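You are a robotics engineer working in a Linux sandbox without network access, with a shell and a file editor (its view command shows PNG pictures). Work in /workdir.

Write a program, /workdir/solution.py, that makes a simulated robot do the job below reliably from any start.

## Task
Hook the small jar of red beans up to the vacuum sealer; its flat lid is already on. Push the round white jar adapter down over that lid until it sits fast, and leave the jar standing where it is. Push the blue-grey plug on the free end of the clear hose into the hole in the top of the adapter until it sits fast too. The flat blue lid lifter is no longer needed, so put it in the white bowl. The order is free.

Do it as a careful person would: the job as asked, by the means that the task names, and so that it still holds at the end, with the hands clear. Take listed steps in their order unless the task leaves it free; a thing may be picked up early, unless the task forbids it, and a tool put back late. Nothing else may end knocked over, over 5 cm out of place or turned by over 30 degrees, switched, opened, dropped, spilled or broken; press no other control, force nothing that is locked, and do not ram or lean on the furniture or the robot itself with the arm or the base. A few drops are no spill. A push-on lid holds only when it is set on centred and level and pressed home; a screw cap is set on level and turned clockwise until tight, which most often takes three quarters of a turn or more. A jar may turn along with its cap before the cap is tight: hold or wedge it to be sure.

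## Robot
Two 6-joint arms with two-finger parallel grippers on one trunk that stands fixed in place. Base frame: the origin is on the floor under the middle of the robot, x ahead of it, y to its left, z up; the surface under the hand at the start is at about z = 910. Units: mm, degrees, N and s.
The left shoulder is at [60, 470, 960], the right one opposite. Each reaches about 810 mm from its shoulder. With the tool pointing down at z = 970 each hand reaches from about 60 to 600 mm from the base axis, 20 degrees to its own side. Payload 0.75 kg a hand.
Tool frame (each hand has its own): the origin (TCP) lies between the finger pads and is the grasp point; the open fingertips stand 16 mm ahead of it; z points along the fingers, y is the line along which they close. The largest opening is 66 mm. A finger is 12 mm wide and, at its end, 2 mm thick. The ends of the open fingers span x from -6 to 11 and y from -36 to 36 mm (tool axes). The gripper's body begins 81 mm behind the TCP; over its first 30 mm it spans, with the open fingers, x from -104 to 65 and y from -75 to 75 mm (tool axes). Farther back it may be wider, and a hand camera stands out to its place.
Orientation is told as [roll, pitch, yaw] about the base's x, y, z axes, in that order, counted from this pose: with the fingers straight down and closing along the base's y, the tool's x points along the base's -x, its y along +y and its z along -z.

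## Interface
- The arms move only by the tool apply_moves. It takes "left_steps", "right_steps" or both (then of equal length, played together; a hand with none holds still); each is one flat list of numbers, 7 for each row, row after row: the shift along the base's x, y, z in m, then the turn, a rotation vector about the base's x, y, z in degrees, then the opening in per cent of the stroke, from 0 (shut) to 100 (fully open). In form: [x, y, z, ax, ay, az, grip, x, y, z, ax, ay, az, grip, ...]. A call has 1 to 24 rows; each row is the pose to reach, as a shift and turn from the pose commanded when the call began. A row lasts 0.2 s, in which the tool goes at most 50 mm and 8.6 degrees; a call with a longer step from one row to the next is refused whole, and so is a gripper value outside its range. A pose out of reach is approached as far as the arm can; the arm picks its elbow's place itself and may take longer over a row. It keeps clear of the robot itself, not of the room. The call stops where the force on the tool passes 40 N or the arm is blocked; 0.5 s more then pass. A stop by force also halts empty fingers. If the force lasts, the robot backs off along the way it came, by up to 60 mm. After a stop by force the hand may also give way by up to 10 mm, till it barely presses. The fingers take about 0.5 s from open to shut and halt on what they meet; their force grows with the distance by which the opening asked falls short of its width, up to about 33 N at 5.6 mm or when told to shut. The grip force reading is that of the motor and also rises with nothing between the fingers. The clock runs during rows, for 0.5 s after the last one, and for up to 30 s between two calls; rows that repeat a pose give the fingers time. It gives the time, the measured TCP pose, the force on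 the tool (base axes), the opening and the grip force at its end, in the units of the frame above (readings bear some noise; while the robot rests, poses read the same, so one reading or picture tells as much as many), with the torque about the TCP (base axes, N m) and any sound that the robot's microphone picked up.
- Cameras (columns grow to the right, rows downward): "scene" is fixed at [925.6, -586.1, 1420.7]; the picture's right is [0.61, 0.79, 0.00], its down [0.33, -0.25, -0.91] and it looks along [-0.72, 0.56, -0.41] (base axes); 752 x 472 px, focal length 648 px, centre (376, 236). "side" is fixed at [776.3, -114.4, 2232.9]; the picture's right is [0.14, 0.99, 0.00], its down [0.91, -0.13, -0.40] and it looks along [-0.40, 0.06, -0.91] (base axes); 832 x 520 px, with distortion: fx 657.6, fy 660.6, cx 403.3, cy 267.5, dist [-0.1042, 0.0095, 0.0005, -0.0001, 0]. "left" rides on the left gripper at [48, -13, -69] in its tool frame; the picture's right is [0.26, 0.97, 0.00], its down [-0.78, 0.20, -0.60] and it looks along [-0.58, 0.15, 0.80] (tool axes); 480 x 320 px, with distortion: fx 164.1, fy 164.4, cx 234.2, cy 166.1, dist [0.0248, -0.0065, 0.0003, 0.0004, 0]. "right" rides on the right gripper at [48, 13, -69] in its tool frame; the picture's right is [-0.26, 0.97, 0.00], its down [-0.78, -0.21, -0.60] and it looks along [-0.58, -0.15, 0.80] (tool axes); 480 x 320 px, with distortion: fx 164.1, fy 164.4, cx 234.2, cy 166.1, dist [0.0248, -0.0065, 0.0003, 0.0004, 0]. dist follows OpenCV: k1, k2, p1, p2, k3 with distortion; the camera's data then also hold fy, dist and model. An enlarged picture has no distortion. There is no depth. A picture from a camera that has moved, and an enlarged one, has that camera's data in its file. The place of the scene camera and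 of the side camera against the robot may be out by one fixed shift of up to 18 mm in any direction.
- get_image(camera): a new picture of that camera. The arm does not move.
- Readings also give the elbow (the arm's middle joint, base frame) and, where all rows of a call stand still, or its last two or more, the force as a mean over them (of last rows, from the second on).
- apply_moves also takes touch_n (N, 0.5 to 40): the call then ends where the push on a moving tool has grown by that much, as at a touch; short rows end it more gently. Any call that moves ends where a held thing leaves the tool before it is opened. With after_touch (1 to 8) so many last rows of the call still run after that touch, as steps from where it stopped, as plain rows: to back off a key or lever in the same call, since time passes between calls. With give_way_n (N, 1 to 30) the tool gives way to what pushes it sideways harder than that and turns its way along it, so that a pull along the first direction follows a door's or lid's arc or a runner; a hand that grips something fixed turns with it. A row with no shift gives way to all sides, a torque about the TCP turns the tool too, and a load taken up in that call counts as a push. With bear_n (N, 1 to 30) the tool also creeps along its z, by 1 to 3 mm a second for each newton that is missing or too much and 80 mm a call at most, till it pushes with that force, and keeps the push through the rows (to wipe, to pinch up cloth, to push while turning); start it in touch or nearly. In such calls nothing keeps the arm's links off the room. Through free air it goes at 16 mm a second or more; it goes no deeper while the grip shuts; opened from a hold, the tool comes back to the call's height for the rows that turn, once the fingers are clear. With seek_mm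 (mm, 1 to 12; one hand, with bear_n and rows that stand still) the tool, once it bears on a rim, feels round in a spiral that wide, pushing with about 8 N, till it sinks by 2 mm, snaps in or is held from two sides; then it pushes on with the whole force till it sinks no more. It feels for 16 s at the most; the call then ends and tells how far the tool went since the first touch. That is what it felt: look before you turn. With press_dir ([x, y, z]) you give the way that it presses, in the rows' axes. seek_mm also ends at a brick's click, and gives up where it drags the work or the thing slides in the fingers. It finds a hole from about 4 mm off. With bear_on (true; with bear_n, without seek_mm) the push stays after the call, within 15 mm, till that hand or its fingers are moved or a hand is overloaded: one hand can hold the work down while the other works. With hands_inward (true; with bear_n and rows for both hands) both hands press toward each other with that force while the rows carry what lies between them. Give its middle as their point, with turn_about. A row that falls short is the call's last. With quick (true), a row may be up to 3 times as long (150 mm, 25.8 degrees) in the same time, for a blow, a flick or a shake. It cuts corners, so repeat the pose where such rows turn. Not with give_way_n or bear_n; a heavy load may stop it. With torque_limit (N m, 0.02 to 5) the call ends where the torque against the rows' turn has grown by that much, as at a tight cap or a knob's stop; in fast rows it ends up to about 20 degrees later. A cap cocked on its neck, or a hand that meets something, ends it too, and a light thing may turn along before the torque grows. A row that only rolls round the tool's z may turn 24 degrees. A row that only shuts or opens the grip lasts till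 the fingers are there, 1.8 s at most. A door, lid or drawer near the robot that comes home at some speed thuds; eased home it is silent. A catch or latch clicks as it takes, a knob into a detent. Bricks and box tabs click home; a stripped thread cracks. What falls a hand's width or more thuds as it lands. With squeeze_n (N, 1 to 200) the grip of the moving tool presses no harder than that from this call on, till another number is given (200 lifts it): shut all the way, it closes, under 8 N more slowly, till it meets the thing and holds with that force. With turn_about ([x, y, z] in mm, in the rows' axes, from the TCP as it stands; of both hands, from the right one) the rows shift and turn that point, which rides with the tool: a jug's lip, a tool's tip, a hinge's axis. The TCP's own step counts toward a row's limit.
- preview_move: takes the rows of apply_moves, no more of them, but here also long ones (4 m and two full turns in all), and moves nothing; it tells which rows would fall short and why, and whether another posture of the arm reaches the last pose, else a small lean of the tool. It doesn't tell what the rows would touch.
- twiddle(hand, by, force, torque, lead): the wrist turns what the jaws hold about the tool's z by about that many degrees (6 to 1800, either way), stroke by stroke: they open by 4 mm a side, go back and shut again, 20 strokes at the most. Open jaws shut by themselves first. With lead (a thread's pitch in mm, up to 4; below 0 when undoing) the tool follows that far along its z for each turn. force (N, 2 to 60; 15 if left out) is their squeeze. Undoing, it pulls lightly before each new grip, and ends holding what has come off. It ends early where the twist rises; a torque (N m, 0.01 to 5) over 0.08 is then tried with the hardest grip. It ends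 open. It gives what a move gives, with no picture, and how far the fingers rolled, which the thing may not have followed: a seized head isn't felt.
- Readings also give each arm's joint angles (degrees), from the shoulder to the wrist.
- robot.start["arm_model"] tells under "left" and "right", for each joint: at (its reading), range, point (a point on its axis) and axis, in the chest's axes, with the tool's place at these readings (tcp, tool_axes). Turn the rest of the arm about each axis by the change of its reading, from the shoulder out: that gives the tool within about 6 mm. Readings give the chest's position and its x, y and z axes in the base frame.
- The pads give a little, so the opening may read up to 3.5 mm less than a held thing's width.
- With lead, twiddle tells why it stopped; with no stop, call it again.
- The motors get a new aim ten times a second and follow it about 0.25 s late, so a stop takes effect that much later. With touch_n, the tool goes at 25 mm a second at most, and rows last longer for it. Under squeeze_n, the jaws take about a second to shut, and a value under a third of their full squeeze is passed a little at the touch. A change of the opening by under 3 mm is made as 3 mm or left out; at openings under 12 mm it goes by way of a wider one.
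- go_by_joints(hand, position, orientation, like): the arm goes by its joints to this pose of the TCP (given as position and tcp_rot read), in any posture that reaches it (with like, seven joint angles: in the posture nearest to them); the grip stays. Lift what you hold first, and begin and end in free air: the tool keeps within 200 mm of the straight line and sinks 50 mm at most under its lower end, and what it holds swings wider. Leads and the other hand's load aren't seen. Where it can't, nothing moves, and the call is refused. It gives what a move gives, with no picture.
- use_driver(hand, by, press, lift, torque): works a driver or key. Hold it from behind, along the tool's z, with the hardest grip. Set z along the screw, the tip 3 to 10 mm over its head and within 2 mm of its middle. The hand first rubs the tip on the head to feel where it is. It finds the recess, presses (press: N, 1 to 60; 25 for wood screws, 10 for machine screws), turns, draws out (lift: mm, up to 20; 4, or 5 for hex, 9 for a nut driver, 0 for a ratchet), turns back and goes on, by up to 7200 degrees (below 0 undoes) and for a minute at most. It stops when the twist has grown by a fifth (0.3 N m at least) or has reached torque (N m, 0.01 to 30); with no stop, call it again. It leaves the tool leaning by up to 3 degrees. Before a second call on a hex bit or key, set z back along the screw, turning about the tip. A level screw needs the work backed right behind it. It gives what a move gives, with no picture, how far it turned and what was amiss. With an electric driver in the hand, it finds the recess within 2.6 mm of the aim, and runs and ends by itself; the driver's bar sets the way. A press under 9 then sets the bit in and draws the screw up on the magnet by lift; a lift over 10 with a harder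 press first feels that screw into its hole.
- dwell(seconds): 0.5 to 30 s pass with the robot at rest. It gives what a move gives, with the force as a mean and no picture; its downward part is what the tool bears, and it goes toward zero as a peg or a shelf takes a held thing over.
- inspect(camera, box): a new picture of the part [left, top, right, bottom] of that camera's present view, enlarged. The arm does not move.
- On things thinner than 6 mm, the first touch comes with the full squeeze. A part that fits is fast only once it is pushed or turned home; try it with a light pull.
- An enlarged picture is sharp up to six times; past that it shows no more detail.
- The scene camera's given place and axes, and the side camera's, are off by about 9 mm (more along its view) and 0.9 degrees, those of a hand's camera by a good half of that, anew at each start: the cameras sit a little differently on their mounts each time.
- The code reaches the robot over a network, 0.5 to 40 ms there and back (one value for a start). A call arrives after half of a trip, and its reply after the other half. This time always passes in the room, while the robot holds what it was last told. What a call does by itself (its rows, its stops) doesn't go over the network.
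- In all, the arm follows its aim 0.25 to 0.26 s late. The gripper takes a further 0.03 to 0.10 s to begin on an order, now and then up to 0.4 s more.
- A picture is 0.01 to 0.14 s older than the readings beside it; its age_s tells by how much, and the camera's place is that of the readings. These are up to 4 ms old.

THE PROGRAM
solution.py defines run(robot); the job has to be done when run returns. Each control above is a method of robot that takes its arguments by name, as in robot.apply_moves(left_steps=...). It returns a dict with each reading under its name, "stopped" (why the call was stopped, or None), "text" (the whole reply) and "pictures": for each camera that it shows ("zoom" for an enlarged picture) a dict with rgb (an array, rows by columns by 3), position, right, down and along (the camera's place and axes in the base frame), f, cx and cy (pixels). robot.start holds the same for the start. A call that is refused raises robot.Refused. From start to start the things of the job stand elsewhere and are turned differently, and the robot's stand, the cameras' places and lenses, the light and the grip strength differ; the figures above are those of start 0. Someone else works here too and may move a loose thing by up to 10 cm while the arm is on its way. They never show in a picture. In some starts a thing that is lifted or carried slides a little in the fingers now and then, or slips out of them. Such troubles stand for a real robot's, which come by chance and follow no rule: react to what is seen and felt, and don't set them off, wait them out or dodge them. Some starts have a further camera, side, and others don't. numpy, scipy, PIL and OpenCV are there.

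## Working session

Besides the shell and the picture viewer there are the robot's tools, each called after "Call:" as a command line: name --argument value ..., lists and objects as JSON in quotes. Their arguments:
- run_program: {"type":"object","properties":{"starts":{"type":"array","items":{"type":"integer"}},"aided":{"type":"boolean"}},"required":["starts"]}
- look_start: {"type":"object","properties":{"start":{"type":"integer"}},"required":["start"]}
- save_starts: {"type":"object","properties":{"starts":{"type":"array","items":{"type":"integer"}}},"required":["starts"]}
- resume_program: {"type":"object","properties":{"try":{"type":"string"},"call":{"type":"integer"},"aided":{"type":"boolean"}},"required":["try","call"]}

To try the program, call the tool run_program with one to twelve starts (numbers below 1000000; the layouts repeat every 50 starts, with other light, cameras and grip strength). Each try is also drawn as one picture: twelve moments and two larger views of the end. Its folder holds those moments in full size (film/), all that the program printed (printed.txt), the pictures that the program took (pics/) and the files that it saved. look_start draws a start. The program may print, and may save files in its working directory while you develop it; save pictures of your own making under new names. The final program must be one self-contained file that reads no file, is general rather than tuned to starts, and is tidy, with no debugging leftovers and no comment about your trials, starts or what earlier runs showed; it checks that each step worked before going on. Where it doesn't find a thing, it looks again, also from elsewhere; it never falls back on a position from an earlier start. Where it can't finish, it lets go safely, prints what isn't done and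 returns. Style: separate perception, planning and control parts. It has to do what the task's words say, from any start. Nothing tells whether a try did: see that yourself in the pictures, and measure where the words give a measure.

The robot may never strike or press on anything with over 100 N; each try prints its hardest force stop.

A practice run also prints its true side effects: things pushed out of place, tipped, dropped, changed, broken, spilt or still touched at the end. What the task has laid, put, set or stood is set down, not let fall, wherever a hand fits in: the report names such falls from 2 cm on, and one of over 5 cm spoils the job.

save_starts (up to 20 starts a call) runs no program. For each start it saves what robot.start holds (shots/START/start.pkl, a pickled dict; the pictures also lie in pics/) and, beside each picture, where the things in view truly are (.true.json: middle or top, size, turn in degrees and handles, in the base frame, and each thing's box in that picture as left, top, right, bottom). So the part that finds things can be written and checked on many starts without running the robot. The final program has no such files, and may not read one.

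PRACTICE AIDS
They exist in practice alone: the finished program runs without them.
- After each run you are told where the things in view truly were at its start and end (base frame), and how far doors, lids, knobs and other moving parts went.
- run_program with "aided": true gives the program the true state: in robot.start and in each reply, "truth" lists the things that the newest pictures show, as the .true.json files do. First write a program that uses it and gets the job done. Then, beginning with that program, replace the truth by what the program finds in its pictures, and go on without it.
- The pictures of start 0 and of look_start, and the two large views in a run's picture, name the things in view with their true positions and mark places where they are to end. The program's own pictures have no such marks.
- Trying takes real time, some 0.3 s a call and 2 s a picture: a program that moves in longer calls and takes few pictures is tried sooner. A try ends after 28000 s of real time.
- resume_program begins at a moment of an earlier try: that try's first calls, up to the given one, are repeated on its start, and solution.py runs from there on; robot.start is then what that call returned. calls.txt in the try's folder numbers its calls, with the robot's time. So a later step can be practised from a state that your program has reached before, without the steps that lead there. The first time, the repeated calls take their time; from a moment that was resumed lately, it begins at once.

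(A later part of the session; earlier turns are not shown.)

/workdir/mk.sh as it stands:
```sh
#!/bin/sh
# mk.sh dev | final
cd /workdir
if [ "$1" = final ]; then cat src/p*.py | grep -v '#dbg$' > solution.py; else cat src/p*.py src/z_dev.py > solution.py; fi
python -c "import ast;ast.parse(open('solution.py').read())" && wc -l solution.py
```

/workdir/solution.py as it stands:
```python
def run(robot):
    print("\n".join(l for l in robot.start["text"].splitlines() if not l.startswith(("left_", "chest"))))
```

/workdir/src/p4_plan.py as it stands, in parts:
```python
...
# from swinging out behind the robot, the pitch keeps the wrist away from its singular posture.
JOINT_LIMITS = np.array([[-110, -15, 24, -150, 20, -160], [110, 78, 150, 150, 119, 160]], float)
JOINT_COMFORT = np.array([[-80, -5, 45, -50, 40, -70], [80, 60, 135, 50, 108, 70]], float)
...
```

```bash
cd /workdir && (python tools/k.py 0 25 > /tmp/k_a.txt & python tools/k.py 25 50 > /tmp/k_b.txt; wait); cat /tmp/k_a.txt /tmp/k_b.txt > /tmp/k24t;  sed 's/ [0-9]*s$//' /tmp/k24t > /tmp/k24; echo "vs old:"; diff /tmp/ko /tmp/k24 | grep '^>' | cut -c1-200; awk '{print $NF}' /tmp/k24t | sort -n | tail -3
sed -i 's/\[\[-110, -15, 24, -150/[[-110, -15, 30, -150/' src/p4_plan.py;  (python tools/k.py 0 25 > /tmp/k_a.txt & python tools/k.py 25 50 > /tmp/k_b.txt; wait); cat /tmp/k_a.txt /tmp/k_b.txt | sed 's/ [0-9]*s$//' > /tmp/k30; echo "30 vs 24:"; diff /tmp/k24 /tmp/k30 | grep '^[<>]' | sort -k2,2n -s | cut -c1-200
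```

```text
vs old:
>  5 | r  94/  9>  63/  9 c1.3 g55 | l  14/ 32>  14/ 32 c0.0 g45 w3 | l 102/  0>-100/ 90 c1.5 g31 w3
> 12 | r 111/ 15>  94/  9 c2.6 g31* | r  44/ 32>  44/ 32 c0.1 g41 RELAY[-147  123] l   0/ 56> -14/ 56 c0.4 g34 w3 | l -78/  9>-120/100 c3.7 g32 w3
> 16 | r  92/ 10>  92/ 10 c1.0 g43 | r  59/ 20>  59/ 20 c0.0 g45 RELAY[-64 -18] l   0/ 56> -14/ 56 c0.4 g47 w3 | l 102/  9>-100/ 80 c1.2 g50 w3
> 27 | r  86/  9>  55/  9 c1.3 g41 | l -14/ 20> -14/ 20 c0.0 g47 w3 | l 102/  9>-100/ 80 c0.9 g75 w3
> 33 | r  66/ 10>  66/  9 c1.2 g55 | l -75/ 44> -75/ 44 c0.0 g57 w3 | l -92/ 40> -78/ 39 c3.6 g17* RELAY[59 12] l 102/  0>-100/ 90 c2.4 g34 w3
> 36 | r  65/ 20>  65/ 20 c2.2 g50 | l  14/ 44>  14/ 44 c0.1 g40 w3 | l 102/ 29> 102/ 29 c0.3 g40 RELAY[-59 -12] l 102/  0> -90/ 90 c1.5 g33 w3
> 42 | r  86/ 20>  86/ 20 c1.8 g39 | l  14/ 56>   0/ 56 c1.3 g24 w3 | l 102/  0>-100/ 90 c1.1 g46 w3
> 45 | r  -3/ 29>  41/ 29 c1.0 g38 RELAY[ 25 -47] r  41/ 10>  41/ 10 c1.3 g40 | l-105/ 44>-105/ 44 c0.1 g45 w3 | l 102/  9>-110/ 80 c1.1 g75 w3
4s
5s
5s
30 vs 24:
<  0 | r  16/ 10>  16/ 10 c1.2 g62 | l -75/ 32> -75/ 32 c0.0 g63 w3 | l 102/  9>-100/ 80 c1.0 g50 w3
>  0 | r  16/ 10>  16/ 10 c1.4 g62 | l -75/ 32> -75/ 32 c0.0 g63 w3 | l 102/  9>-100/ 80 c1.0 g50 w3
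<  1 | r 120/ 23> 101/ 20 c3.0 g56* | l -75/ 32> -75/ 32 c0.0 g63 w3 | l 102/ 29> 102/ 29 c0.3 g40 RELAY[59 12] l 102/  0>-100/ 90 c1.1 g40 w3
>  1 | r 120/ 23> 101/ 20 c3.2 g56* | l -75/ 32> -75/ 32 c0.0 g63 w3 | l 102/ 29> 102/ 29 c0.3 g40 RELAY[59 12] l 102/  0>-100/ 90 c1.1 g40 w3
<  2 | l -75/ 32> -75/ 32 c0.0 g45 w3 | r  69/ 10>  69/  9 c1.7 g30 | l 102/  9>-100/ 80 c1.0 g47 w3
>  2 | l -75/ 32> -75/ 32 c0.0 g45 w3 | r  69/ 10>  69/  9 c1.8 g30 | l 102/  9>-100/ 80 c1.0 g47 w3
<  3 | r   7/ 10>   8/ 10 c2.9 g18 | l -44/ 32> -44/ 32 c0.0 g53 w3 | l 102/ 29> 102/ 29 c0.5 g37 RELAY[59 12] l 102/  0>-100/ 90 c1.8 g38 w3
>  3 | r   7/ 10>   8/ 10 c2.9 g18 | l -44/ 32> -44/ 32 c0.0 g53 w3 | l 102/ 29> 102/ 29 c0.5 g37 RELAY[34  7] l  87/  0>-110/ 90 c2.1 g34* w3
< 10 | r   6/  9>   6/  9 c1.0 g50 | l-105/ 56> -90/ 56 c0.8 g42 w3 | l 102/  9>-100/ 80 c1.1 g75 w3
> 10 | r   6/  9>   6/  9 c1.0 g50 | l -90/ 44> -90/ 44 c1.0 g26 w3 | l 102/  9>-100/ 80 c1.2 g75 w3
< 11 | r  13/ 20>  13/ 20 c2.6 g26 | l-105/ 56> -90/ 56 c0.5 g33 w3 | l 102/  9>-100/ 80 c1.1 g57 w3
> 11 | r  13/ 20>  13/ 20 c2.6 g26 | l-105/ 56> -90/ 56 c0.6 g33 w3 | l 102/  9>-100/ 80 c1.1 g57 w3
< 12 | r 111/ 15>  94/  9 c2.6 g31* | r  44/ 32>  44/ 32 c0.1 g41 RELAY[-147  123] l   0/ 56> -14/ 56 c0.4 g34 w3 | l -78/  9>-120/100 c3.7 g32 w3
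> 12 | r 111/ 15>  94/  9 c2.7 g31* | r  44/ 32>  44/ 32 c0.1 g41 RELAY[-147  123] l   0/ 56> -14/ 56 c0.4 g34 w3 | l -78/  9>-120/100 c3.9 g32 w3
< 13 | r 106/ 23>  71/ 19 c3.0 g56* | l   0/ 32>   0/ 32 c0.0 g45 w3 | l 102/ 29> 102/ 29 c0.3 g40 RELAY[-59 -12] l 102/  0> -90/ 90 c1.1 g47 w3
> 13 | r 106/ 23>  71/ 19 c3.2 g56* | l   0/ 32>   0/ 32 c0.0 g45 w3 | l 102/ 29> 102/ 29 c0.3 g40 RELAY[-59 -12] l 102/  0> -90/ 90 c1.1 g47 w3
< 14 | r 116/  0> 101/  0 c1.0 g72 | l -75/ 56> -90/ 56 c0.4 g48 w3 | l 102/  9>-110/ 80 c1.2 g75 w3
> 14 | r 116/  0> 101/  0 c1.0 g72 | l -75/ 56> -90/ 56 c0.7 g48 w3 | l 102/  9>-110/ 80 c1.2 g75 w3
< 15 | r 144/ 23> 109/ 19 c3.2 g51* | l-105/ 20>-105/ 20 c0.4 g32 w3 | l 102/  9>-100/ 80 c0.9 g75 w3
> 15 | r 144/ 23> 109/ 19 c3.6 g51* | l-105/ 20>-105/ 20 c0.4 g32 w3 | l 102/  9>-100/ 80 c0.9 g75 w3
< 16 | r  92/ 10>  92/ 10 c1.0 g43 | r  59/ 20>  59/ 20 c0.0 g45 RELAY[-64 -18] l   0/ 56> -14/ 56 c0.4 g47 w3 | l 102/  9>-100/ 80 c1.2 g50 w3
> 16 | r  92/ 10>  92/ 10 c1.0 g43 | r  59/ 20>  59/ 20 c0.0 g45 RELAY[-64 -18] l   0/ 56> -14/ 56 c0.5 g47 w3 | l 102/  9>-100/ 80 c1.2 g50 w3
< 17 | r  72/ 10>  72/ 10 c1.4 g42 | l   0/ 44>   0/ 44 c0.0 g50 w3 | l 102/ 29> 102/ 29 c0.6 g37 RELAY[59 12] l 102/  0>-100/ 90 c2.0 g33 w3
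> 17 | r  72/ 10>  72/ 10 c1.7 g42 | l   0/ 44>   0/ 44 c0.0 g50 w3 | l 102/ 29> 102/ 29 c0.6 g37 RELAY[34  7] l  87/  0>-110/ 90 c2.6 g29* w3
< 19 | r  11/ 10>  11/ 10 c2.3 g25 | l   0/ 32>   0/ 32 c0.0 g44 w3 | l  87/  0>-110/ 90 c2.2 g31* w3
> 19 | r  11/ 10>  11/ 10 c2.5 g25 | l   0/ 32>   0/ 32 c0.0 g44 w3 | l  87/  0>-110/ 90 c2.2 g31* w3
< 20 | r  20/  0>  20/  0 c0.9 g47 | l -14/ 56> -29/ 56 c0.1 g42 w3 | l  87/  0>-120/ 90 c3.9 g19* w3
> 20 | r  20/  0>  20/  0 c0.9 g47 | l -14/ 56> -29/ 56 c0.1 g42 w3 | l -78/ 29> -78/ 29 c0.1 g38 RELAY[34  7] l -78/  9>-130/100 c3.1 g44 w3
< 22 | r -19/ 12> -18/  0 c2.1 g61* | l -90/ 44> -90/ 44 c0.0 g41 w3 | l 102/  9>-110/ 80 c1.1 g75 w3
> 22 | r -21/ 15> -18/ 10 c2.1 g61* | l -90/ 44> -90/ 44 c0.0 g41 w3 | l 102/  9>-110/ 80 c1.1 g75 w3
< 27 | r  86/  9>  55/  9 c1.3 g41 | l -14/ 20> -14/ 20 c0.0 g47 w3 | l 102/  9>-100/ 80 c0.9 g75 w3
> 27 | r  86/  9>  55/  9 c1.4 g41 | l -14/ 20> -14/ 20 c0.0 g47 w3 | l 102/  9>-100/ 80 c0.9 g75 w3
< 28 | l -75/ 32> -75/ 32 c0.0 g62 w3 | r 104/ 20>  89/ 20 c2.2 g53 | l 102/ 29> 102/ 29 c0.3 g37 RELAY[59 12] l 102/  0>-100/ 90 c1.1 g38 w3
> 28 | l -75/ 32> -75/ 32 c0.0 g62 w3 | r 106/ 15> 104/ 10 c2.4 g65* | l 102/ 29> 102/ 29 c0.3 g37 RELAY[59 12] l 102/  0>-100/ 90 c1.1 g38 w3
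< 30 | r 138/ 20> 107/ 20 c2.0 g53 | l -75/ 44> -90/ 44 c0.1 g57 w3 | l 102/  0>-100/ 90 c1.0 g45 w3
> 30 | r 138/ 12> 123/  0 c2.1 g72* | l -75/ 44> -90/ 44 c0.1 g57 w3 | l 102/  0>-100/ 90 c1.0 g45 w3
< 33 | r  66/ 10>  66/  9 c1.2 g55 | l -75/ 44> -75/ 44 c0.0 g57 w3 | l -92/ 40> -78/ 39 c3.6 g17* RELAY[59 12] l 102/  0>-100/ 90 c2.4 g34 w3
> 33 | r  66/ 10>  66/  9 c1.3 g55 | l -75/ 44> -75/ 44 c0.0 g57 w3 | l -92/ 40> -78/ 39 c3.6 g17* RELAY[59 12] l -78/  9>-100/100 c3.6 g33 w3
< 34 | r  52/ 10>  52/ 10 c1.2 g52 | l -75/ 32> -75/ 32 c0.0 g63 w3 | l 102/ 29> 102/ 29 c0.4 g40 RELAY[59 12] l 102/  0>-100/ 90 c1.1 g40 w3
> 34 | r  52/ 20>  52/ 20 c1.3 g48 | l -75/ 32> -75/ 32 c0.0 g63 w3 | l 102/ 29> 102/ 29 c0.4 g40 RELAY[59 12] l 102/  0>-100/ 90 c1.1 g40 w3
< 35 | r  95/ 10>  95/ 10 c1.1 g62 | l   0/ 56>   0/ 56 c0.5 g32 w3 | l 102/  0>-100/ 90 c1.2 g48 w3
> 35 | r  95/ 10>  95/ 10 c1.3 g62 | l   0/ 56>   0/ 56 c0.5 g32 w3 | l 102/  0>-100/ 90 c1.2 g48 w3
< 36 | r  65/ 20>  65/ 20 c2.2 g50 | l  14/ 44>  14/ 44 c0.1 g40 w3 | l 102/ 29> 102/ 29 c0.3 g40 RELAY[-59 -12] l 102/  0> -90/ 90 c1.5 g33 w3
> 36 | r  65/ 29>  65/ 29 c3.4 g32 | l  14/ 44>  14/ 44 c0.1 g40 w3 | l 102/ 29> 102/ 29 c0.3 g40 RELAY[-59 -12] l 102/  0> -90/ 90 c1.5 g33 w3
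< 37 | r  92/ 23>  88/ 19 c2.9 g49* | l  29/ 56>   0/ 56 c0.3 g39 w3 | l 102/  0>-100/ 90 c2.0 g26 w3
> 37 | r  92/ 23>  88/ 19 c3.2 g49* | l  29/ 56>   0/ 56 c0.3 g39 w3 | l 102/  0>-100/ 90 c2.0 g26 w3
< 42 | r  86/ 20>  86/ 20 c1.8 g39 | l  14/ 56>   0/ 56 c1.3 g24 w3 | l 102/  0>-100/ 90 c1.1 g46 w3
> 42 | r  86/ 20>  86/ 20 c1.9 g39 | l  14/ 56>   0/ 56 c1.3 g24 w3 | l 102/  0>-100/ 90 c1.1 g46 w3
< 43 | r  20/ 23>  10/ 19 c2.8 g56* | l -75/ 20> -75/ 20 c0.0 g67 w3 | l -83/ 41> -78/ 38 c6.3 g15* RELAY[59 12] l 102/ 12>-100/ 90 c3.1 g33* w3
> 43 | r  20/ 23>  10/ 19 c2.9 g56* | l -75/ 20> -75/ 20 c0.0 g67 w3 | l -83/ 41> -78/ 38 c6.3 g15* RELAY[59 12] l 102/ 12>-100/ 90 c3.5 g33* w3
< 46 | r   4/ 20>   4/ 19 c2.0 g53 | l   0/ 32>   0/ 32 c0.9 g29 w3 | l 102/  0>-100/ 90 c2.9 g18 w3
> 46 | r   4/ 20>   4/ 19 c2.3 g53 | l   0/ 32>   0/ 32 c0.9 g29 w3 | l 102/  0>-100/ 90 c2.9 g18 w3
< 48 | r  13/  0>  13/  0 c1.0 g42 | r  29/ 32>  29/ 32 c0.0 g52 RELAY[-81 -37] l -14/ 56> -14/ 56 c0.5 g38 w3 | l 102/  0>-110/ 90 c1.9 g43 w3
> 48 | r  13/  0>  13/  0 c1.0 g42 | r  29/ 32>  29/ 32 c0.0 g52 RELAY[-81 -37] l -14/ 56> -14/ 56 c0.7 g38 w3 | l -78/  9>-130/100 c3.0 g46 w3
```

```bash
cd /workdir && sed -i 's/\[\[-110, -15, 30, -150/[[-110, -15, 24, -150/' src/p4_plan.py && grep -n "^JOINT_LIMITS" src/p4_plan.py && ./mk.sh dev
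```

```text
12:JOINT_LIMITS = np.array([[-110, -15, 24, -150, 20, -160], [110, 78, 150, 150, 119, 160]], float)
1980 solution.py
```

Call:
run_program --starts '[176,143,136,135,145,142]' --aided true

```text
start 176: the program ran to its end; ended at 472 s after 294 calls; force stops 0; side effects: none; picture: runs/036_start176/film.png
truly, at the start (base frame, mm): sealed bean jar middle [400.0, 4.0, 971.0], turned -106.0 degrees; jar sealer adapter middle [484.0, -134.0, 936.0], turned 178.0 degrees; lid lifter middle [308.0, -4.0, 919.0], turned -89.0 degrees; used dish top [307.0, -356.0, 918.0], turned -24.0 degrees; sealed bean jar lid middle [400.0, 4.0, 1032.0], turned -176.0 degrees; used dish middle [307.0, -356.0, 944.0], turned -24.0 degrees; grey hose plug middle [442.0, 239.0, 916.0], turned -78.0 degrees; dehydrator timer dial middle [661.0, 675.0, 1020.0], turned to 0.0 degrees (shut 0.0, open 270.0)
truly, at the end (base frame, mm): sealed bean jar middle [400.0, 3.0, 971.0], turned -106.0 degrees; jar sealer adapter middle [400.0, 3.0, 1044.0], turned -174.0 degrees; lid lifter middle [307.0, -355.0, 956.0], turned -38.0 degrees; used dish top [307.0, -356.0, 918.0], turned -24.0 degrees; used dish middle [307.0, -356.0, 944.0], turned -24.0 degrees; spare jar lid middle [545.0, -485.0, 912.0], turned -50.0 degrees; empty pint jar middle [590.0, -700.0, 971.0], turned -80.0 degrees; dehydrator timer dial middle [661.0, 675.0, 1020.0], turned to 0.0 degrees (shut 0.0, open 270.0)
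truly, parts that move: dehydrator timer dial turns from 0 (shut) to 270 (open) degrees: 0 at the start, 0 to 0 on the way, 0 at the end; top right unit drawer slides from 0 (shut) to 475 (open) mm: 0 at the start, 0 to 0 on the way, 0 at the end; sealer lock lever turns from 0 (shut) to 75 (open) degrees: 0 at the start, 0 to 0 on the way, -0 at the end; sealer lid turns from 0 (shut) to 100 (open) degrees: -0 at the start, -0 to -0 on the way, -0 at the end; stop button slides from 0 (shut) to 2 (open) mm: -0 at the start, -0 to -0 on the way, -0 at the end; seal button slides from 0 (shut) to 2 (open) mm: -0 at the start, -0 to -0 on the way, -0 at the end; vacuum button slides from 0 (shut) to 2 (open) mm: -0 at the start, -0 to -0 on the way, -0 at the end; right middle cupboard door turns from 0 (shut) to 108 (open) degrees: 0 at the start, 0 to 0 on the way, 0 at the end
294  472s END cpu 99

start 143: the program ran to its end; ended at 560 s after 370 calls; force stops 0; side effects: none; picture: runs/036_start143/film.png
truly, at the start (base frame, mm): sealed bean jar middle [371.0, 316.0, 971.0], turned 6.0 degrees; jar sealer adapter middle [490.0, 155.0, 936.0], turned -39.0 degrees; lid lifter middle [337.0, 95.0, 919.0], turned 25.0 degrees; used dish top [318.0, -277.0, 918.0], turned 70.0 degrees; sealed bean jar lid middle [371.0, 316.0, 1032.0], turned -63.0 degrees; used dish middle [318.0, -277.0, 944.0], turned 70.0 degrees; grey hose plug middle [442.0, 339.0, 916.0], turned -78.0 degrees; spare jar lid middle [545.0, -385.0, 912.0], turned -50.0 degrees; empty pint jar middle [590.0, -600.0, 971.0], turned -80.0 degrees; bent used jar lid middle [525.0, -678.0, 914.0], turned 110.0 degrees; clear hose middle [609.0, 290.0, 956.0]; top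 right unit drawer middle [457.0, -455.0, 781.0], slid to 0.0 (shut 0.0, open 475.0)
truly, at the end (base frame, mm): sealed bean jar middle [371.0, 315.0, 971.0], turned 7.0 degrees; jar sealer adapter middle [371.0, 315.0, 1044.0], turned -37.0 degrees; lid lifter middle [317.0, -276.0, 956.0], turned 9.0 degrees; used dish top [318.0, -277.0, 918.0], turned 71.0 degrees; grey hose plug middle [371.0, 315.0, 1077.0], turned 81.0 degrees; sealed bean jar lid middle [371.0, 315.0, 1032.0], turned -62.0 degrees; used dish middle [318.0, -277.0, 944.0], turned 71.0 degrees; clear hose middle [560.0, 304.0, 1067.0]; spare jar lid middle [545.0, -385.0, 912.0], turned -50.0 degrees; empty pint jar middle [590.0, -600.0, 971.0], turned -80.0 degrees; bent used jar lid middle [525.0, -678.0, 914.0], turned 110.0 degrees; screw band middle [685.0, 472.0, 919.0], turned -90.0 degrees
truly, parts that move: top right unit drawer slides from 0 (shut) to 475 (open) mm: 0 at the start, 0 to 0 on the way, 0 at the end; kitchen scale tare button slides from 0 (shut) to 2 (open) mm: -0 at the start, -0 to -0 on the way, -0 at the end; sealer lid turns from 0 (shut) to 100 (open) degrees: -0 at the start, -0 to -0 on the way, -0 at the end; vacuum button slides from 0 (shut) to 2 (open) mm: -0 at the start, -0 to -0 on the way, -0 at the end; right middle cupboard door turns from 0 (shut) to 108 (open) degrees: 0 at the start, 0 to 0 on the way, 0 at the end; seal button slides from 0 (shut) to 2 (open) mm: -0 at the start, -0 to -0 on the way, -0 at the end; dehydrator timer dial turns from 0 (shut) to 270 (open) degrees: 0 at the start, 0 to 0 on the way, 0 at the end
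Trouble: the left arm was stopped in row 6 (left hand): the held thing left the tool; the commanded pose is now the measured one
Trouble: the left arm was stopped in row 4 (left hand): the held thing left the tool; the commanded pose is now the measured one
Trouble: the left arm was stopped in row 4 (left hand): the held thing left the tool; the commanded pose is now the measured one
Trouble: the left arm was stopped in row 6 (left hand): the held thing left the tool; the commanded pose is now the measured one
370  560s END cpu 90

start 136: the program ran to its end; ended at 364 s after 252 calls; force stops 0; side effects: none; picture: runs/036_start136/film.png
truly, at the start (base frame, mm): sealed bean jar middle [500.0, 241.0, 971.0], turned 78.0 degrees; jar sealer adapter middle [485.0, 119.0, 936.0], turned -114.0 degrees; lid lifter middle [366.0, 83.0, 919.0], turned -115.0 degrees; used dish top [336.0, -140.0, 918.0], turned 94.0 degrees; sealed bean jar lid middle [500.0, 240.0, 1032.0], turned 8.0 degrees; grey hose plug middle [442.0, 339.0, 916.0], turned -84.0 degrees; spare jar lid middle [545.0, -385.0, 912.0], turned -50.0 degrees; empty pint jar middle [590.0, -600.0, 971.0], turned -80.0 degrees; bent used jar lid middle [525.0, -678.0, 914.0], turned 110.0 degrees; used dish middle [336.0, -140.0, 944.0], turned 94.0 degrees; top right unit drawer middle [457.0, -455.0, 781.0], slid to 0.0 (shut 0.0, open 475.0); clear hose middle [622.0, 313.0, 956.0]
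truly, at the end (base frame, mm): sealed bean jar middle [500.0, 240.0, 971.0], turned 78.0 degrees; jar sealer adapter middle [500.0, 240.0, 1044.0], turned -112.0 degrees; lid lifter middle [334.0, -141.0, 956.0], turned -114.0 degrees; used dish top [335.0, -142.0, 918.0], turned 93.0 degrees; grey hose plug middle [501.0, 241.0, 1077.0], turned 85.0 degrees; sealed bean jar lid middle [500.0, 240.0, 1032.0], turned 9.0 degrees; spare jar lid middle [545.0, -385.0, 912.0], turned -50.0 degrees; empty pint jar middle [590.0, -600.0, 971.0], turned -80.0 degrees; bent used jar lid middle [525.0, -678.0, 914.0], turned 110.0 degrees; clear hose middle [637.0, 269.0, 1040.0]; used dish middle [335.0, -142.0, 944.0], turned 93.0 degrees; top right unit drawer middle [457.0, -455.0, 781.0], slid to 0.0 (shut 0.0, open 475.0)
truly, parts that move: top right unit drawer slides from 0 (shut) to 475 (open) mm: 0 at the start, 0 to 0 on the way, 0 at the end; sealer lid turns from 0 (shut) to 100 (open) degrees: -0 at the start, -0 to -0 on the way, -0 at the end; sealer lock lever turns from 0 (shut) to 75 (open) degrees: 0 at the start, 0 to 0 on the way, -0 at the end; vacuum button slides from 0 (shut) to 2 (open) mm: -0 at the start, -0 to -0 on the way, -0 at the end; stop button slides from 0 (shut) to 2 (open) mm: -0 at the start, -0 to -0 on the way, -0 at the end; seal button slides from 0 (shut) to 2 (open) mm: -0 at the start, -0 to -0 on the way, -0 at the end; right middle cupboard door turns from 0 (shut) to 108 (open) degrees: 0 at the start, 0 to 0 on the way, 0 at the end
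252  364s END cpu 75

start 135: the program ran to its end; ended at 302 s after 199 calls; force stops 0; side effects: none; picture: runs/036_start135/film.png
truly, at the start (base frame, mm): sealed bean jar middle [481.0, 130.0, 971.0], turned 7.0 degrees; jar sealer adapter middle [497.0, -7.0, 936.0], turned 176.0 degrees; lid lifter middle [260.0, 47.0, 919.0], turned 95.0 degrees; used dish top [466.0, -233.0, 918.0], turned 23.0 degrees; sealed bean jar lid middle [481.0, 130.0, 1032.0], turned -63.0 degrees; grey hose plug middle [442.0, 289.0, 916.0], turned -78.0 degrees; used dish middle [466.0, -233.0, 944.0], turned 23.0 degrees; clear hose middle [609.0, 240.0, 956.0]
truly, at the end (base frame, mm): sealed bean jar middle [482.0, 130.0, 971.0], turned 7.0 degrees; jar sealer adapter middle [482.0, 130.0, 1044.0], turned 175.0 degrees; lid lifter middle [468.0, -232.0, 956.0], turned 95.0 degrees; used dish top [467.0, -232.0, 918.0], turned 22.0 degrees; spare jar lid middle [545.0, -435.0, 912.0], turned -50.0 degrees; used dish middle [467.0, -232.0, 944.0], turned 22.0 degrees; empty pint jar middle [590.0, -650.0, 971.0], turned -80.0 degrees; grey hose plug middle [482.0, 130.0, 1077.0], turned 83.0 degrees; sealed bean jar lid middle [482.0, 130.0, 1032.0], turned -61.0 degrees; kitchen scale tare button middle [464.0, 775.0, 929.0], slid to -0.0 (shut 0.0, open 2.0); clear hose middle [623.0, 186.0, 1056.0]
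truly, parts that move: kitchen scale tare button slides from 0 (shut) to 2 (open) mm: -0 at the start, -0 to -0 on the way, -0 at the end; top right unit drawer slides from 0 (shut) to 475 (open) mm: 0 at the start, 0 to 0 on the way, 0 at the end; sealer lock lever turns from 0 (shut) to 75 (open) degrees: 0 at the start, 0 to 0 on the way, -0 at the end; stop button slides from 0 (shut) to 2 (open) mm: -0 at the start, -0 to -0 on the way, -0 at the end; seal button slides from 0 (shut) to 2 (open) mm: -0 at the start, -0 to -0 on the way, -0 at the end; sealer lid turns from 0 (shut) to 100 (open) degrees: -0 at the start, -0 to -0 on the way, -0 at the end; vacuum button slides from 0 (shut) to 2 (open) mm: -0 at the start, -0 to -0 on the way, -0 at the end; right middle cupboard door turns from 0 (shut) to 108 (open) degrees: 0 at the start, 0 to 0 on the way, 0 at the end
199  302s END cpu 54

start 145: the program ran to its end; ended at 348 s after 230 calls; force stops 0; side effects: none; picture: runs/036_start145/film.png
truly, at the start (base frame, mm): sealed bean jar middle [320.0, 109.0, 971.0], turned -140.0 degrees; jar sealer adapter middle [456.0, 96.0, 936.0], turned 87.0 degrees; lid lifter middle [289.0, 12.0, 919.0], turned -3.0 degrees; used dish top [472.0, -126.0, 918.0], turned 84.0 degrees; sealed bean jar lid middle [320.0, 109.0, 1032.0], turned 150.0 degrees; grey hose plug middle [442.0, 339.0, 916.0], turned -78.0 degrees; spare jar lid middle [545.0, -385.0, 912.0], turned -50.0 degrees; empty pint jar middle [590.0, -600.0, 971.0], turned -80.0 degrees; bent used jar lid middle [525.0, -678.0, 914.0], turned 110.0 degrees; clear hose middle [609.0, 290.0, 956.0]; top right unit drawer middle [457.0, -455.0, 781.0], slid to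 0.0 (shut 0.0, open 475.0); used dish middle [472.0, -126.0, 944.0], turned 84.0 degrees
truly, at the end (base frame, mm): sealed bean jar middle [321.0, 108.0, 971.0], turned -140.0 degrees; jar sealer adapter middle [321.0, 108.0, 1044.0], turned 88.0 degrees; lid lifter middle [470.0, -126.0, 956.0], turned 41.0 degrees; used dish top [471.0, -126.0, 918.0], turned 84.0 degrees; spare jar lid middle [545.0, -385.0, 912.0], turned -50.0 degrees; clear hose middle [523.0, 197.0, 1064.0]; empty pint jar middle [590.0, -600.0, 971.0], turned -80.0 degrees; grey hose plug middle [321.0, 109.0, 1077.0], turned 59.0 degrees; bent used jar lid middle [525.0, -678.0, 914.0], turned 110.0 degrees; sealed bean jar lid middle [321.0, 108.0, 1032.0], turned 151.0 degrees; top right unit drawer middle [457.0, -455.0, 781.0], slid to 0.0 (shut 0.0, open 475.0); used dish middle [471.0, -126.0, 944.0], turned 84.0 degrees; screw band middle [685.0, 472.0, 919.0], turned -90.0 degrees
truly, parts that move: top right unit drawer slides from 0 (shut) to 475 (open) mm: 0 at the start, 0 to 0 on the way, 0 at the end; sealer lock lever turns from 0 (shut) to 75 (open) degrees: 0 at the start, 0 to 0 on the way, 0 at the end; stop button slides from 0 (shut) to 2 (open) mm: -0 at the start, -0 to -0 on the way, -0 at the end; seal button slides from 0 (shut) to 2 (open) mm: -0 at the start, -0 to -0 on the way, -0 at the end; sealer lid turns from 0 (shut) to 100 (open) degrees: -0 at the start, -0 to -0 on the way, -0 at the end; vacuum button slides from 0 (shut) to 2 (open) mm: -0 at the start, -0 to -0 on the way, -0 at the end; right middle cupboard door turns from 0 (shut) to 108 (open) degrees: 0 at the start, 0 to 0 on the way, 0 at the end
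230  348s END cpu 57

start 142: the program ran to its end; ended at 298 s after 201 calls; force stops 0; side effects: none; picture: runs/036_start142/film.png
truly, at the start (base frame, mm): sealed bean jar middle [455.0, 176.0, 971.0], turned 2.0 degrees; jar sealer adapter middle [498.0, 60.0, 936.0], turned -77.0 degrees; lid lifter middle [378.0, 43.0, 919.0], turned -94.0 degrees; used dish top [380.0, -222.0, 918.0], turned 140.0 degrees; sealed bean jar lid middle [455.0, 176.0, 1032.0], turned -68.0 degrees; used dish middle [380.0, -222.0, 944.0], turned 140.0 degrees; grey hose plug middle [442.0, 339.0, 916.0], turned -78.0 degrees; spare jar lid middle [545.0, -385.0, 912.0], turned -50.0 degrees; empty pint jar middle [590.0, -600.0, 971.0], turned -80.0 degrees; bent used jar lid middle [525.0, -678.0, 914.0], turned 110.0 degrees; clear hose middle [609.0, 290.0, 956.0]; top right unit drawer middle [457.0, -455.0, 781.0], slid to 0.0 (shut 0.0, open 475.0)
truly, at the end (base frame, mm): sealed bean jar middle [455.0, 175.0, 971.0], turned 2.0 degrees; jar sealer adapter middle [455.0, 175.0, 1044.0], turned -91.0 degrees; lid lifter middle [381.0, -222.0, 956.0], turned -94.0 degrees; used dish top [380.0, -222.0, 918.0], turned 139.0 degrees; grey hose plug middle [456.0, 176.0, 1077.0], turned 83.0 degrees; used dish middle [380.0, -222.0, 944.0], turned 139.0 degrees; spare jar lid middle [545.0, -385.0, 912.0], turned -50.0 degrees; sealed bean jar lid middle [455.0, 175.0, 1032.0], turned -67.0 degrees; empty pint jar middle [590.0, -600.0, 971.0], turned -80.0 degrees; bent used jar lid middle [525.0, -678.0, 914.0], turned 110.0 degrees; clear hose middle [608.0, 237.0, 1059.0]
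truly, parts that move: top right unit drawer slides from 0 (shut) to 475 (open) mm: 0 at the start, 0 to 0 on the way, 0 at the end; kitchen scale tare button slides from 0 (shut) to 2 (open) mm: -0 at the start, -0 to -0 on the way, -0 at the end; sealer lock lever turns from 0 (shut) to 75 (open) degrees: 0 at the start, 0 to 0 on the way, -0 at the end; sealer lid turns from 0 (shut) to 100 (open) degrees: -0 at the start, -0 to -0 on the way, -0 at the end; right middle cupboard door turns from 0 (shut) to 108 (open) degrees: 0 at the start, 0 to 0 on the way, 0 at the end; vacuum button slides from 0 (shut) to 2 (open) mm: -0 at the start, -0 to -0 on the way, -0 at the end; stop button slides from 0 (shut) to 2 (open) mm: -0 at the start, -0 to -0 on the way, -0 at the end; dial turns from 0 (shut) to 355 (open) degrees: 0 at the start, 0 to 0 on the way, 0 at the end
201  298s END cpu 54
```

```bash
cd /workdir; grep -h "travel miss" runs/036*/dbg.txt | awk '{print $5,$7}' | sort -n | tail -4 | tr '\n' ';'; echo; grep -H "out of reach\|leant" runs/036*/dbg.txt | cut -c1-220; grep -c "snap$" runs/036*/dbg.txt; awk '/take plug/{f=1} f' runs/036_start143/dbg.txt | grep -v "travel miss\|glimpse\|slant\|^ *[0-9]* *[0-9]*s  *\(left\|right\|scene\|move\)" | cut -c1-200 | head -100
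```

```text
22 1;25 2;26 2;31 3;
runs/036_start142/dbg.txt:193  280s >> left hand out of reach, approached as far as the arm can: row 1 (row 1: the arm can't take that pose from this posture; short by 0.0 mm and 3.0 degrees)
runs/036_start135/dbg.txt:2
runs/036_start136/dbg.txt:2
runs/036_start142/dbg.txt:2
runs/036_start143/dbg.txt:2
runs/036_start145/dbg.txt:2
runs/036_start176/dbg.txt:2
123  179s take plug left final False cost 5.6 [ -3.  30.  85. -31.  79. -83.]
129  190s standoff 110 plug [451.2 337.2 926.6] err [ 9.2 -1.8 10.6] head -78 pitch -2 roll -1 sup 0.95 seen 1.00
132  194s standoff 45 plug [451.1 336.3 927.8] err [ 9.1 -2.7 11.8] head -77 pitch -2 roll -2 sup 0.83 seen 1.00
136  197s standoff 16 plug [450.9 336.  928.1] err [ 8.9 -3.  12.1] head -77 pitch -2 roll 0 sup 0.77 seen 1.00
140  202s bear 2 [454.9 346.1 941.1] [1.7, 0.2, 4.5] snaps 1 None 
140  202s miss [-1.2  0.3  1.8]
141  203s width 16.4
143  206s >> stopped in row 6 (left hand): the held thing left the tool; the commanded pose is now the measured one
143  206s TROUBLE the left arm was stopped in row 6 (left hand): the held thing left the tool; the commanded pose is now the measured one
155  226s check left jar with the adapter [ 366.   315.1 1045.6] err [-5.  -0.9  1.6] tilt 0.4 sup 0.85 seen 0.92
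157  231s check left plug [438.  352.9 919. ] err [2.  1.9 3. ] head -83 pitch 0 roll 1 sup 1.00 seen 1.00
157  231s take plug left final False cost 3.7 [  3.  27.  93. -43.  74.  99.]
162  240s standoff 110 plug [446.8 356.6 926.1] err [10.8  5.6 10.1] head -82 pitch -2 roll -1 sup 0.95 seen 1.00
164  242s standoff 45 plug [447.2 356.3 927.7] err [11.2  5.3 11.7] head -81 pitch -3 roll 0 sup 0.64 seen 1.00
168  246s standoff 16 plug [447.3 357.8 929.3] err [11.3  6.8 13.3] head -80 pitch -4 roll -1 sup 0.57 seen 1.00
171  250s bear 2 [449.9 361.  947.8] [9.3, 2.4, 0.8] snaps 1 None pl[436 351 916] t90
171  250s miss [2.3 0.6 1.3]
172  251s width 16.4
173  253s >> stopped in row 4 (left hand): the held thing left the tool; the commanded pose is now the measured one
173  253s TROUBLE the left arm was stopped in row 4 (left hand): the held thing left the tool; the commanded pose is now the measured one
185  271s check left jar with the adapter [ 366.5  315.  1045.7] err [-4.5 -1.   1.7] tilt 0.2 sup 0.85 seen 0.97
187  276s check left plug [434.8 354.3 919.7] err [2.8 2.3 3.7] head -81 pitch -0 roll 1 sup 1.00 seen 1.00
187  276s take plug left final False cost 4.0 [  3.  25.  95. -43.  73.  98.]
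191  285s standoff 110 plug [444.5 358.5 926.7] err [12.5  6.5 10.7] head -80 pitch -3 roll -1 sup 0.97 seen 1.00
193  287s standoff 45 plug [444.8 358.8 928.9] err [12.8  6.8 12.9] head -79 pitch -4 roll 0 sup 0.65 seen 1.00
195  289s standoff 16 plug [444.3 358.7 929.3] err [12.3  6.7 13.3] head -78 pitch -4 roll -0 sup 0.58 seen 1.00
198  293s bear 2 [446.9 361.2 944.6] [3.5, 2.9, 8.9] snaps 1 None pl[432 352 916] t90
198  293s miss [ 0.8  0.  -1.6]
199  294s width 16.8
202  298s hold plug [ 1.7  0.  19.5] moved [-1.9 -0.   3.4] turned [-8.3  2.4  7.4] sup 0.96 seen 0.63
205  301s lowered pl[482 357 916] t90
208  305s released pl[482 355 916] t90
211  311s check left plug [483.2 357.  918.6] err [1.2 2.  2.6] head -93 pitch -4 roll 3 sup 0.99 seen 1.00
211  311s take plug left final True cost 4.1 [-16.  39.  64.   0.  89. -88.]
217  326s standoff 110 plug [482.  356.2 915.9] err [-0.   1.2 -0.1] head -95 pitch -0 roll 1 sup 0.97 seen 1.00
219  328s standoff 45 plug [480.8 353.  916.8] err [-1.2 -2.   0.8] head -93 pitch -0 roll -1 sup 0.86 seen 1.00
223  332s standoff 16 plug [480.4 352.6 916.8] err [-1.6 -2.4  0.8] head -93 pitch -0 roll 1 sup 0.76 seen 1.00
226  336s bear 2 [485.  348.  932.2] [3.2, -0.6, 6.2] snaps 1 None 
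226  336s miss [ 0.7 -0.3  1.7]
227  337s width 16.8
228  339s >> stopped in row 4 (left hand): the held thing left the tool; the commanded pose is now the measured one
228  339s TROUBLE the left arm was stopped in row 4 (left hand): the held thing left the tool; the commanded pose is now the measured one
240  358s check left jar with the adapter [ 366.7  314.9 1045.9] err [-4.3 -1.1  1.9] tilt 0.0 sup 0.86 seen 0.95
242  362s check left plug [477.7 359.3 915.6] err [-1.3  0.3 -0.4] head -104 pitch 3 roll 3 sup 1.00 seen 1.00
242  362s take plug left final True cost 3.6 [-17.  38.  67.   3.  87. -78.]
247  372s standoff 110 plug [479.  359.  915.1] err [-0.  -0.  -0.9] head -103 pitch -0 roll 0 sup 1.00 seen 1.00
250  376s standoff 45 plug [477.6 356.4 916.3] err [-1.4 -2.6  0.3] head -102 pitch -0 roll 1 sup 0.80 seen 1.00
254  379s standoff 16 plug [477.2 355.8 916.4] err [-1.8 -3.2  0.4] head -101 pitch -1 roll 1 sup 0.73 seen 1.00
257  384s bear 2 [479.7 350.4 930.4] [2.6, -0.8, 11.1] snaps 1 None pl[479 359 916] t90
257  384s miss [-0.1 -1.2  0.2]
258  385s width 17.1
261  390s >> stopped in row 6 (left hand): the held thing left the tool; the commanded pose is now the measured one
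261  390s TROUBLE the left arm was stopped in row 6 (left hand): the held thing left the tool; the commanded pose is now the measured one
273  408s check left jar with the adapter [ 366.6  314.7 1045.7] err [-4.4 -1.3  1.7] tilt 0.0 sup 0.87 seen 0.96
275  414s check left plug [447.8 376.1 917.7] err [4.8 1.1 1.7] head -91 pitch 1 roll 1 sup 1.00 seen 1.00
275  414s take plug left final False cost 0.7 [  2.  24.  94. -33.  68. -72.]
281  430s standoff 110 plug [456.1 373.2 927. ] err [13.1 -1.8 11. ] head -88 pitch -2 roll 0 sup 0.99 seen 1.00
283  433s standoff 45 plug [455.1 373.1 928.8] err [12.1 -1.9 12.8] head -87 pitch -8 roll -0 sup 0.89 seen 1.00
287  436s standoff 16 plug [454.8 373.2 928.2] err [11.8 -1.8 12.2] head -87 pitch -9 roll -1 sup 0.83 seen 1.00
291  441s bear 2 [457.3 383.4 936.1] [1.2, 2.7, 7.1] snaps 1 None pl[445 375 916] t90
291  441s miss [-0.9  3.   0.9]
292  442s width 16.1
295  446s hold plug [12.1  0.  17.8] moved [ 0.3 -0.7  0.5] turned [ 1.7 -2.9  1. ] sup 0.82 seen 0.72
299  450s lowered pl[498 374 916] t86
302  453s released pl[498 372 916] t90
306  462s check left plug [498.  373.2 917. ] err [0.  1.2 1. ] head -106 pitch 3 roll -6 sup 1.00 seen 1.00
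306  462s take plug left final True cost 1.4 [-13.  32.  76.   0.  72. -87.]
311  474s standoff 110 plug [499.1 370.7 916.1] err [ 1.1 -1.3  0.1] head -104 pitch -0 roll 0 sup 1.00 seen 1.00
315  478s standoff 45 plug [497.7 369.8 916.7] err [-0.3 -2.2  0.7] head -103 pitch -0 roll 1 sup 0.83 seen 1.00
317  480s standoff 16 plug [497.3 370.2 916.9] err [-0.7 -1.8  0.9] head -103 pitch -0 roll 1 sup 0.73 seen 1.00
320  484s bear 2 [495.8 361.4 928. ] [5.8, -1.8, 11.4] snaps 1 None 
320  484s miss [-0.9  0.5 -0.3]
321  486s width 16.1
325  495s carried plug [  9.  12.  98. -84. 105. -71.]
326  495s hold plug [ 0.5  0.  11.3] moved [ 0.3 -0.4  1.3] turned [ 0.8 -3.5  0.3] sup 0.88 seen 0.53
331  505s    GAP [-11.7 -13.9  41.2] ax [ 0.4 -0.9] true [-11.1 -14.7  41.8] tilt 3 F [9.0, 1.7, -3.1] op 16.1
336  511s    GAP [ 0.4 -0.2 34.6] ax [ 0.3 -0.8] true [ 0.9 -0.7 34.8] tilt 2 F [1.6, 0.8, 4.9] op 16.1
340  514s    GAP [-1.5  0.1 14.3] ax [-0.3 -0.4] true [-0.9  0.1 14.8] tilt 0 F [3.1, -1.9, 4.4] op 16.1
345  517s    GAP [ 0.3 -0.6 13.3] ax [-0.1 -0.7] true [ 0.1 -0.8 13.8] tilt 1 F [13.4, 3.9, -1.8] op 16.1
350  521s    GAP [-0.4  0.3  4.1] ax [-0.5 -1. ] true [0.2 0.3 4.8] tilt 1 F [10.7, 0.7, -2.7] op 16.1
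356  525s    GAP [-0.1 -0.1 -0.6] ax [-0.4  0.1] true [ 0.1 -0.  -1.2] tilt 1 F [4.0, 3.6, 5.7] op 16.1
357  528s bear 4 [ 387.6  342.4 1112.6] [4.2, 3.0, 7.7] snaps 1 None ja[371 315 971] t0 ad[ 371  315 1045] t0 pl[ 371  315 1084] t1
358  531s bear 8 [ 387.5  342.3 1111.9] [3.4, 2.7, 12.0] snaps 1 None pl[ 371  315 1083] t2
359  534s bear 12 [ 387.3  342.4 1110.6] [3.5, 1.6, 16.0] snaps 1 None pl[ 370  315 1082] t2
360  536s bear 16 [ 387.6  343.1 1109.7] [0.0, 3.6, 20.5] snaps 1 None ad[ 371  315 1044] t0 pl[ 371  315 1081] t3
361  538s >> heard: snap
361  538s bear 20 [ 387.9  343.1 1105. ] [-3.8, 1.6, 25.9] snaps 2 None pl[ 371  316 1077] t3
362  541s bear 2 [ 388.6  343.  1105.4] [-2.6, 1.4, 7.7] snaps 2 None pl[ 371  315 1077] t1
365  544s plug released 
370  560s END cpu 90
```

```bash
cd /workdir && cat mk.sh && wc -l src/*.py && grep -n "MOST_TROUBLES" src/*.py
```

```text
#!/bin/sh
# mk.sh dev | final
cd /workdir
if [ "$1" = final ]; then cat src/p*.py | grep -v '#dbg$' > solution.py; else cat src/p*.py src/z_dev.py > solution.py; fi
python -c "import ast;ast.parse(open('solution.py').read())" && wc -l solution.py
  114 src/p0_geom.py
  296 src/p1_fit.py
  173 src/p2_models.py
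  213 src/p3_eyes.py
  458 src/p4_plan.py
  294 src/p5_ctrl.py
  371 src/p6_job.py
   61 src/z_dev.py
 1980 total
src/p6_job.py:7:MOST_TROUBLES = 5
src/p6_job.py:337:        open_steps = [kind for kind in (*order, PLUG) if kind not in self.done and troubles[kind] < MOST_TROUBLES
```

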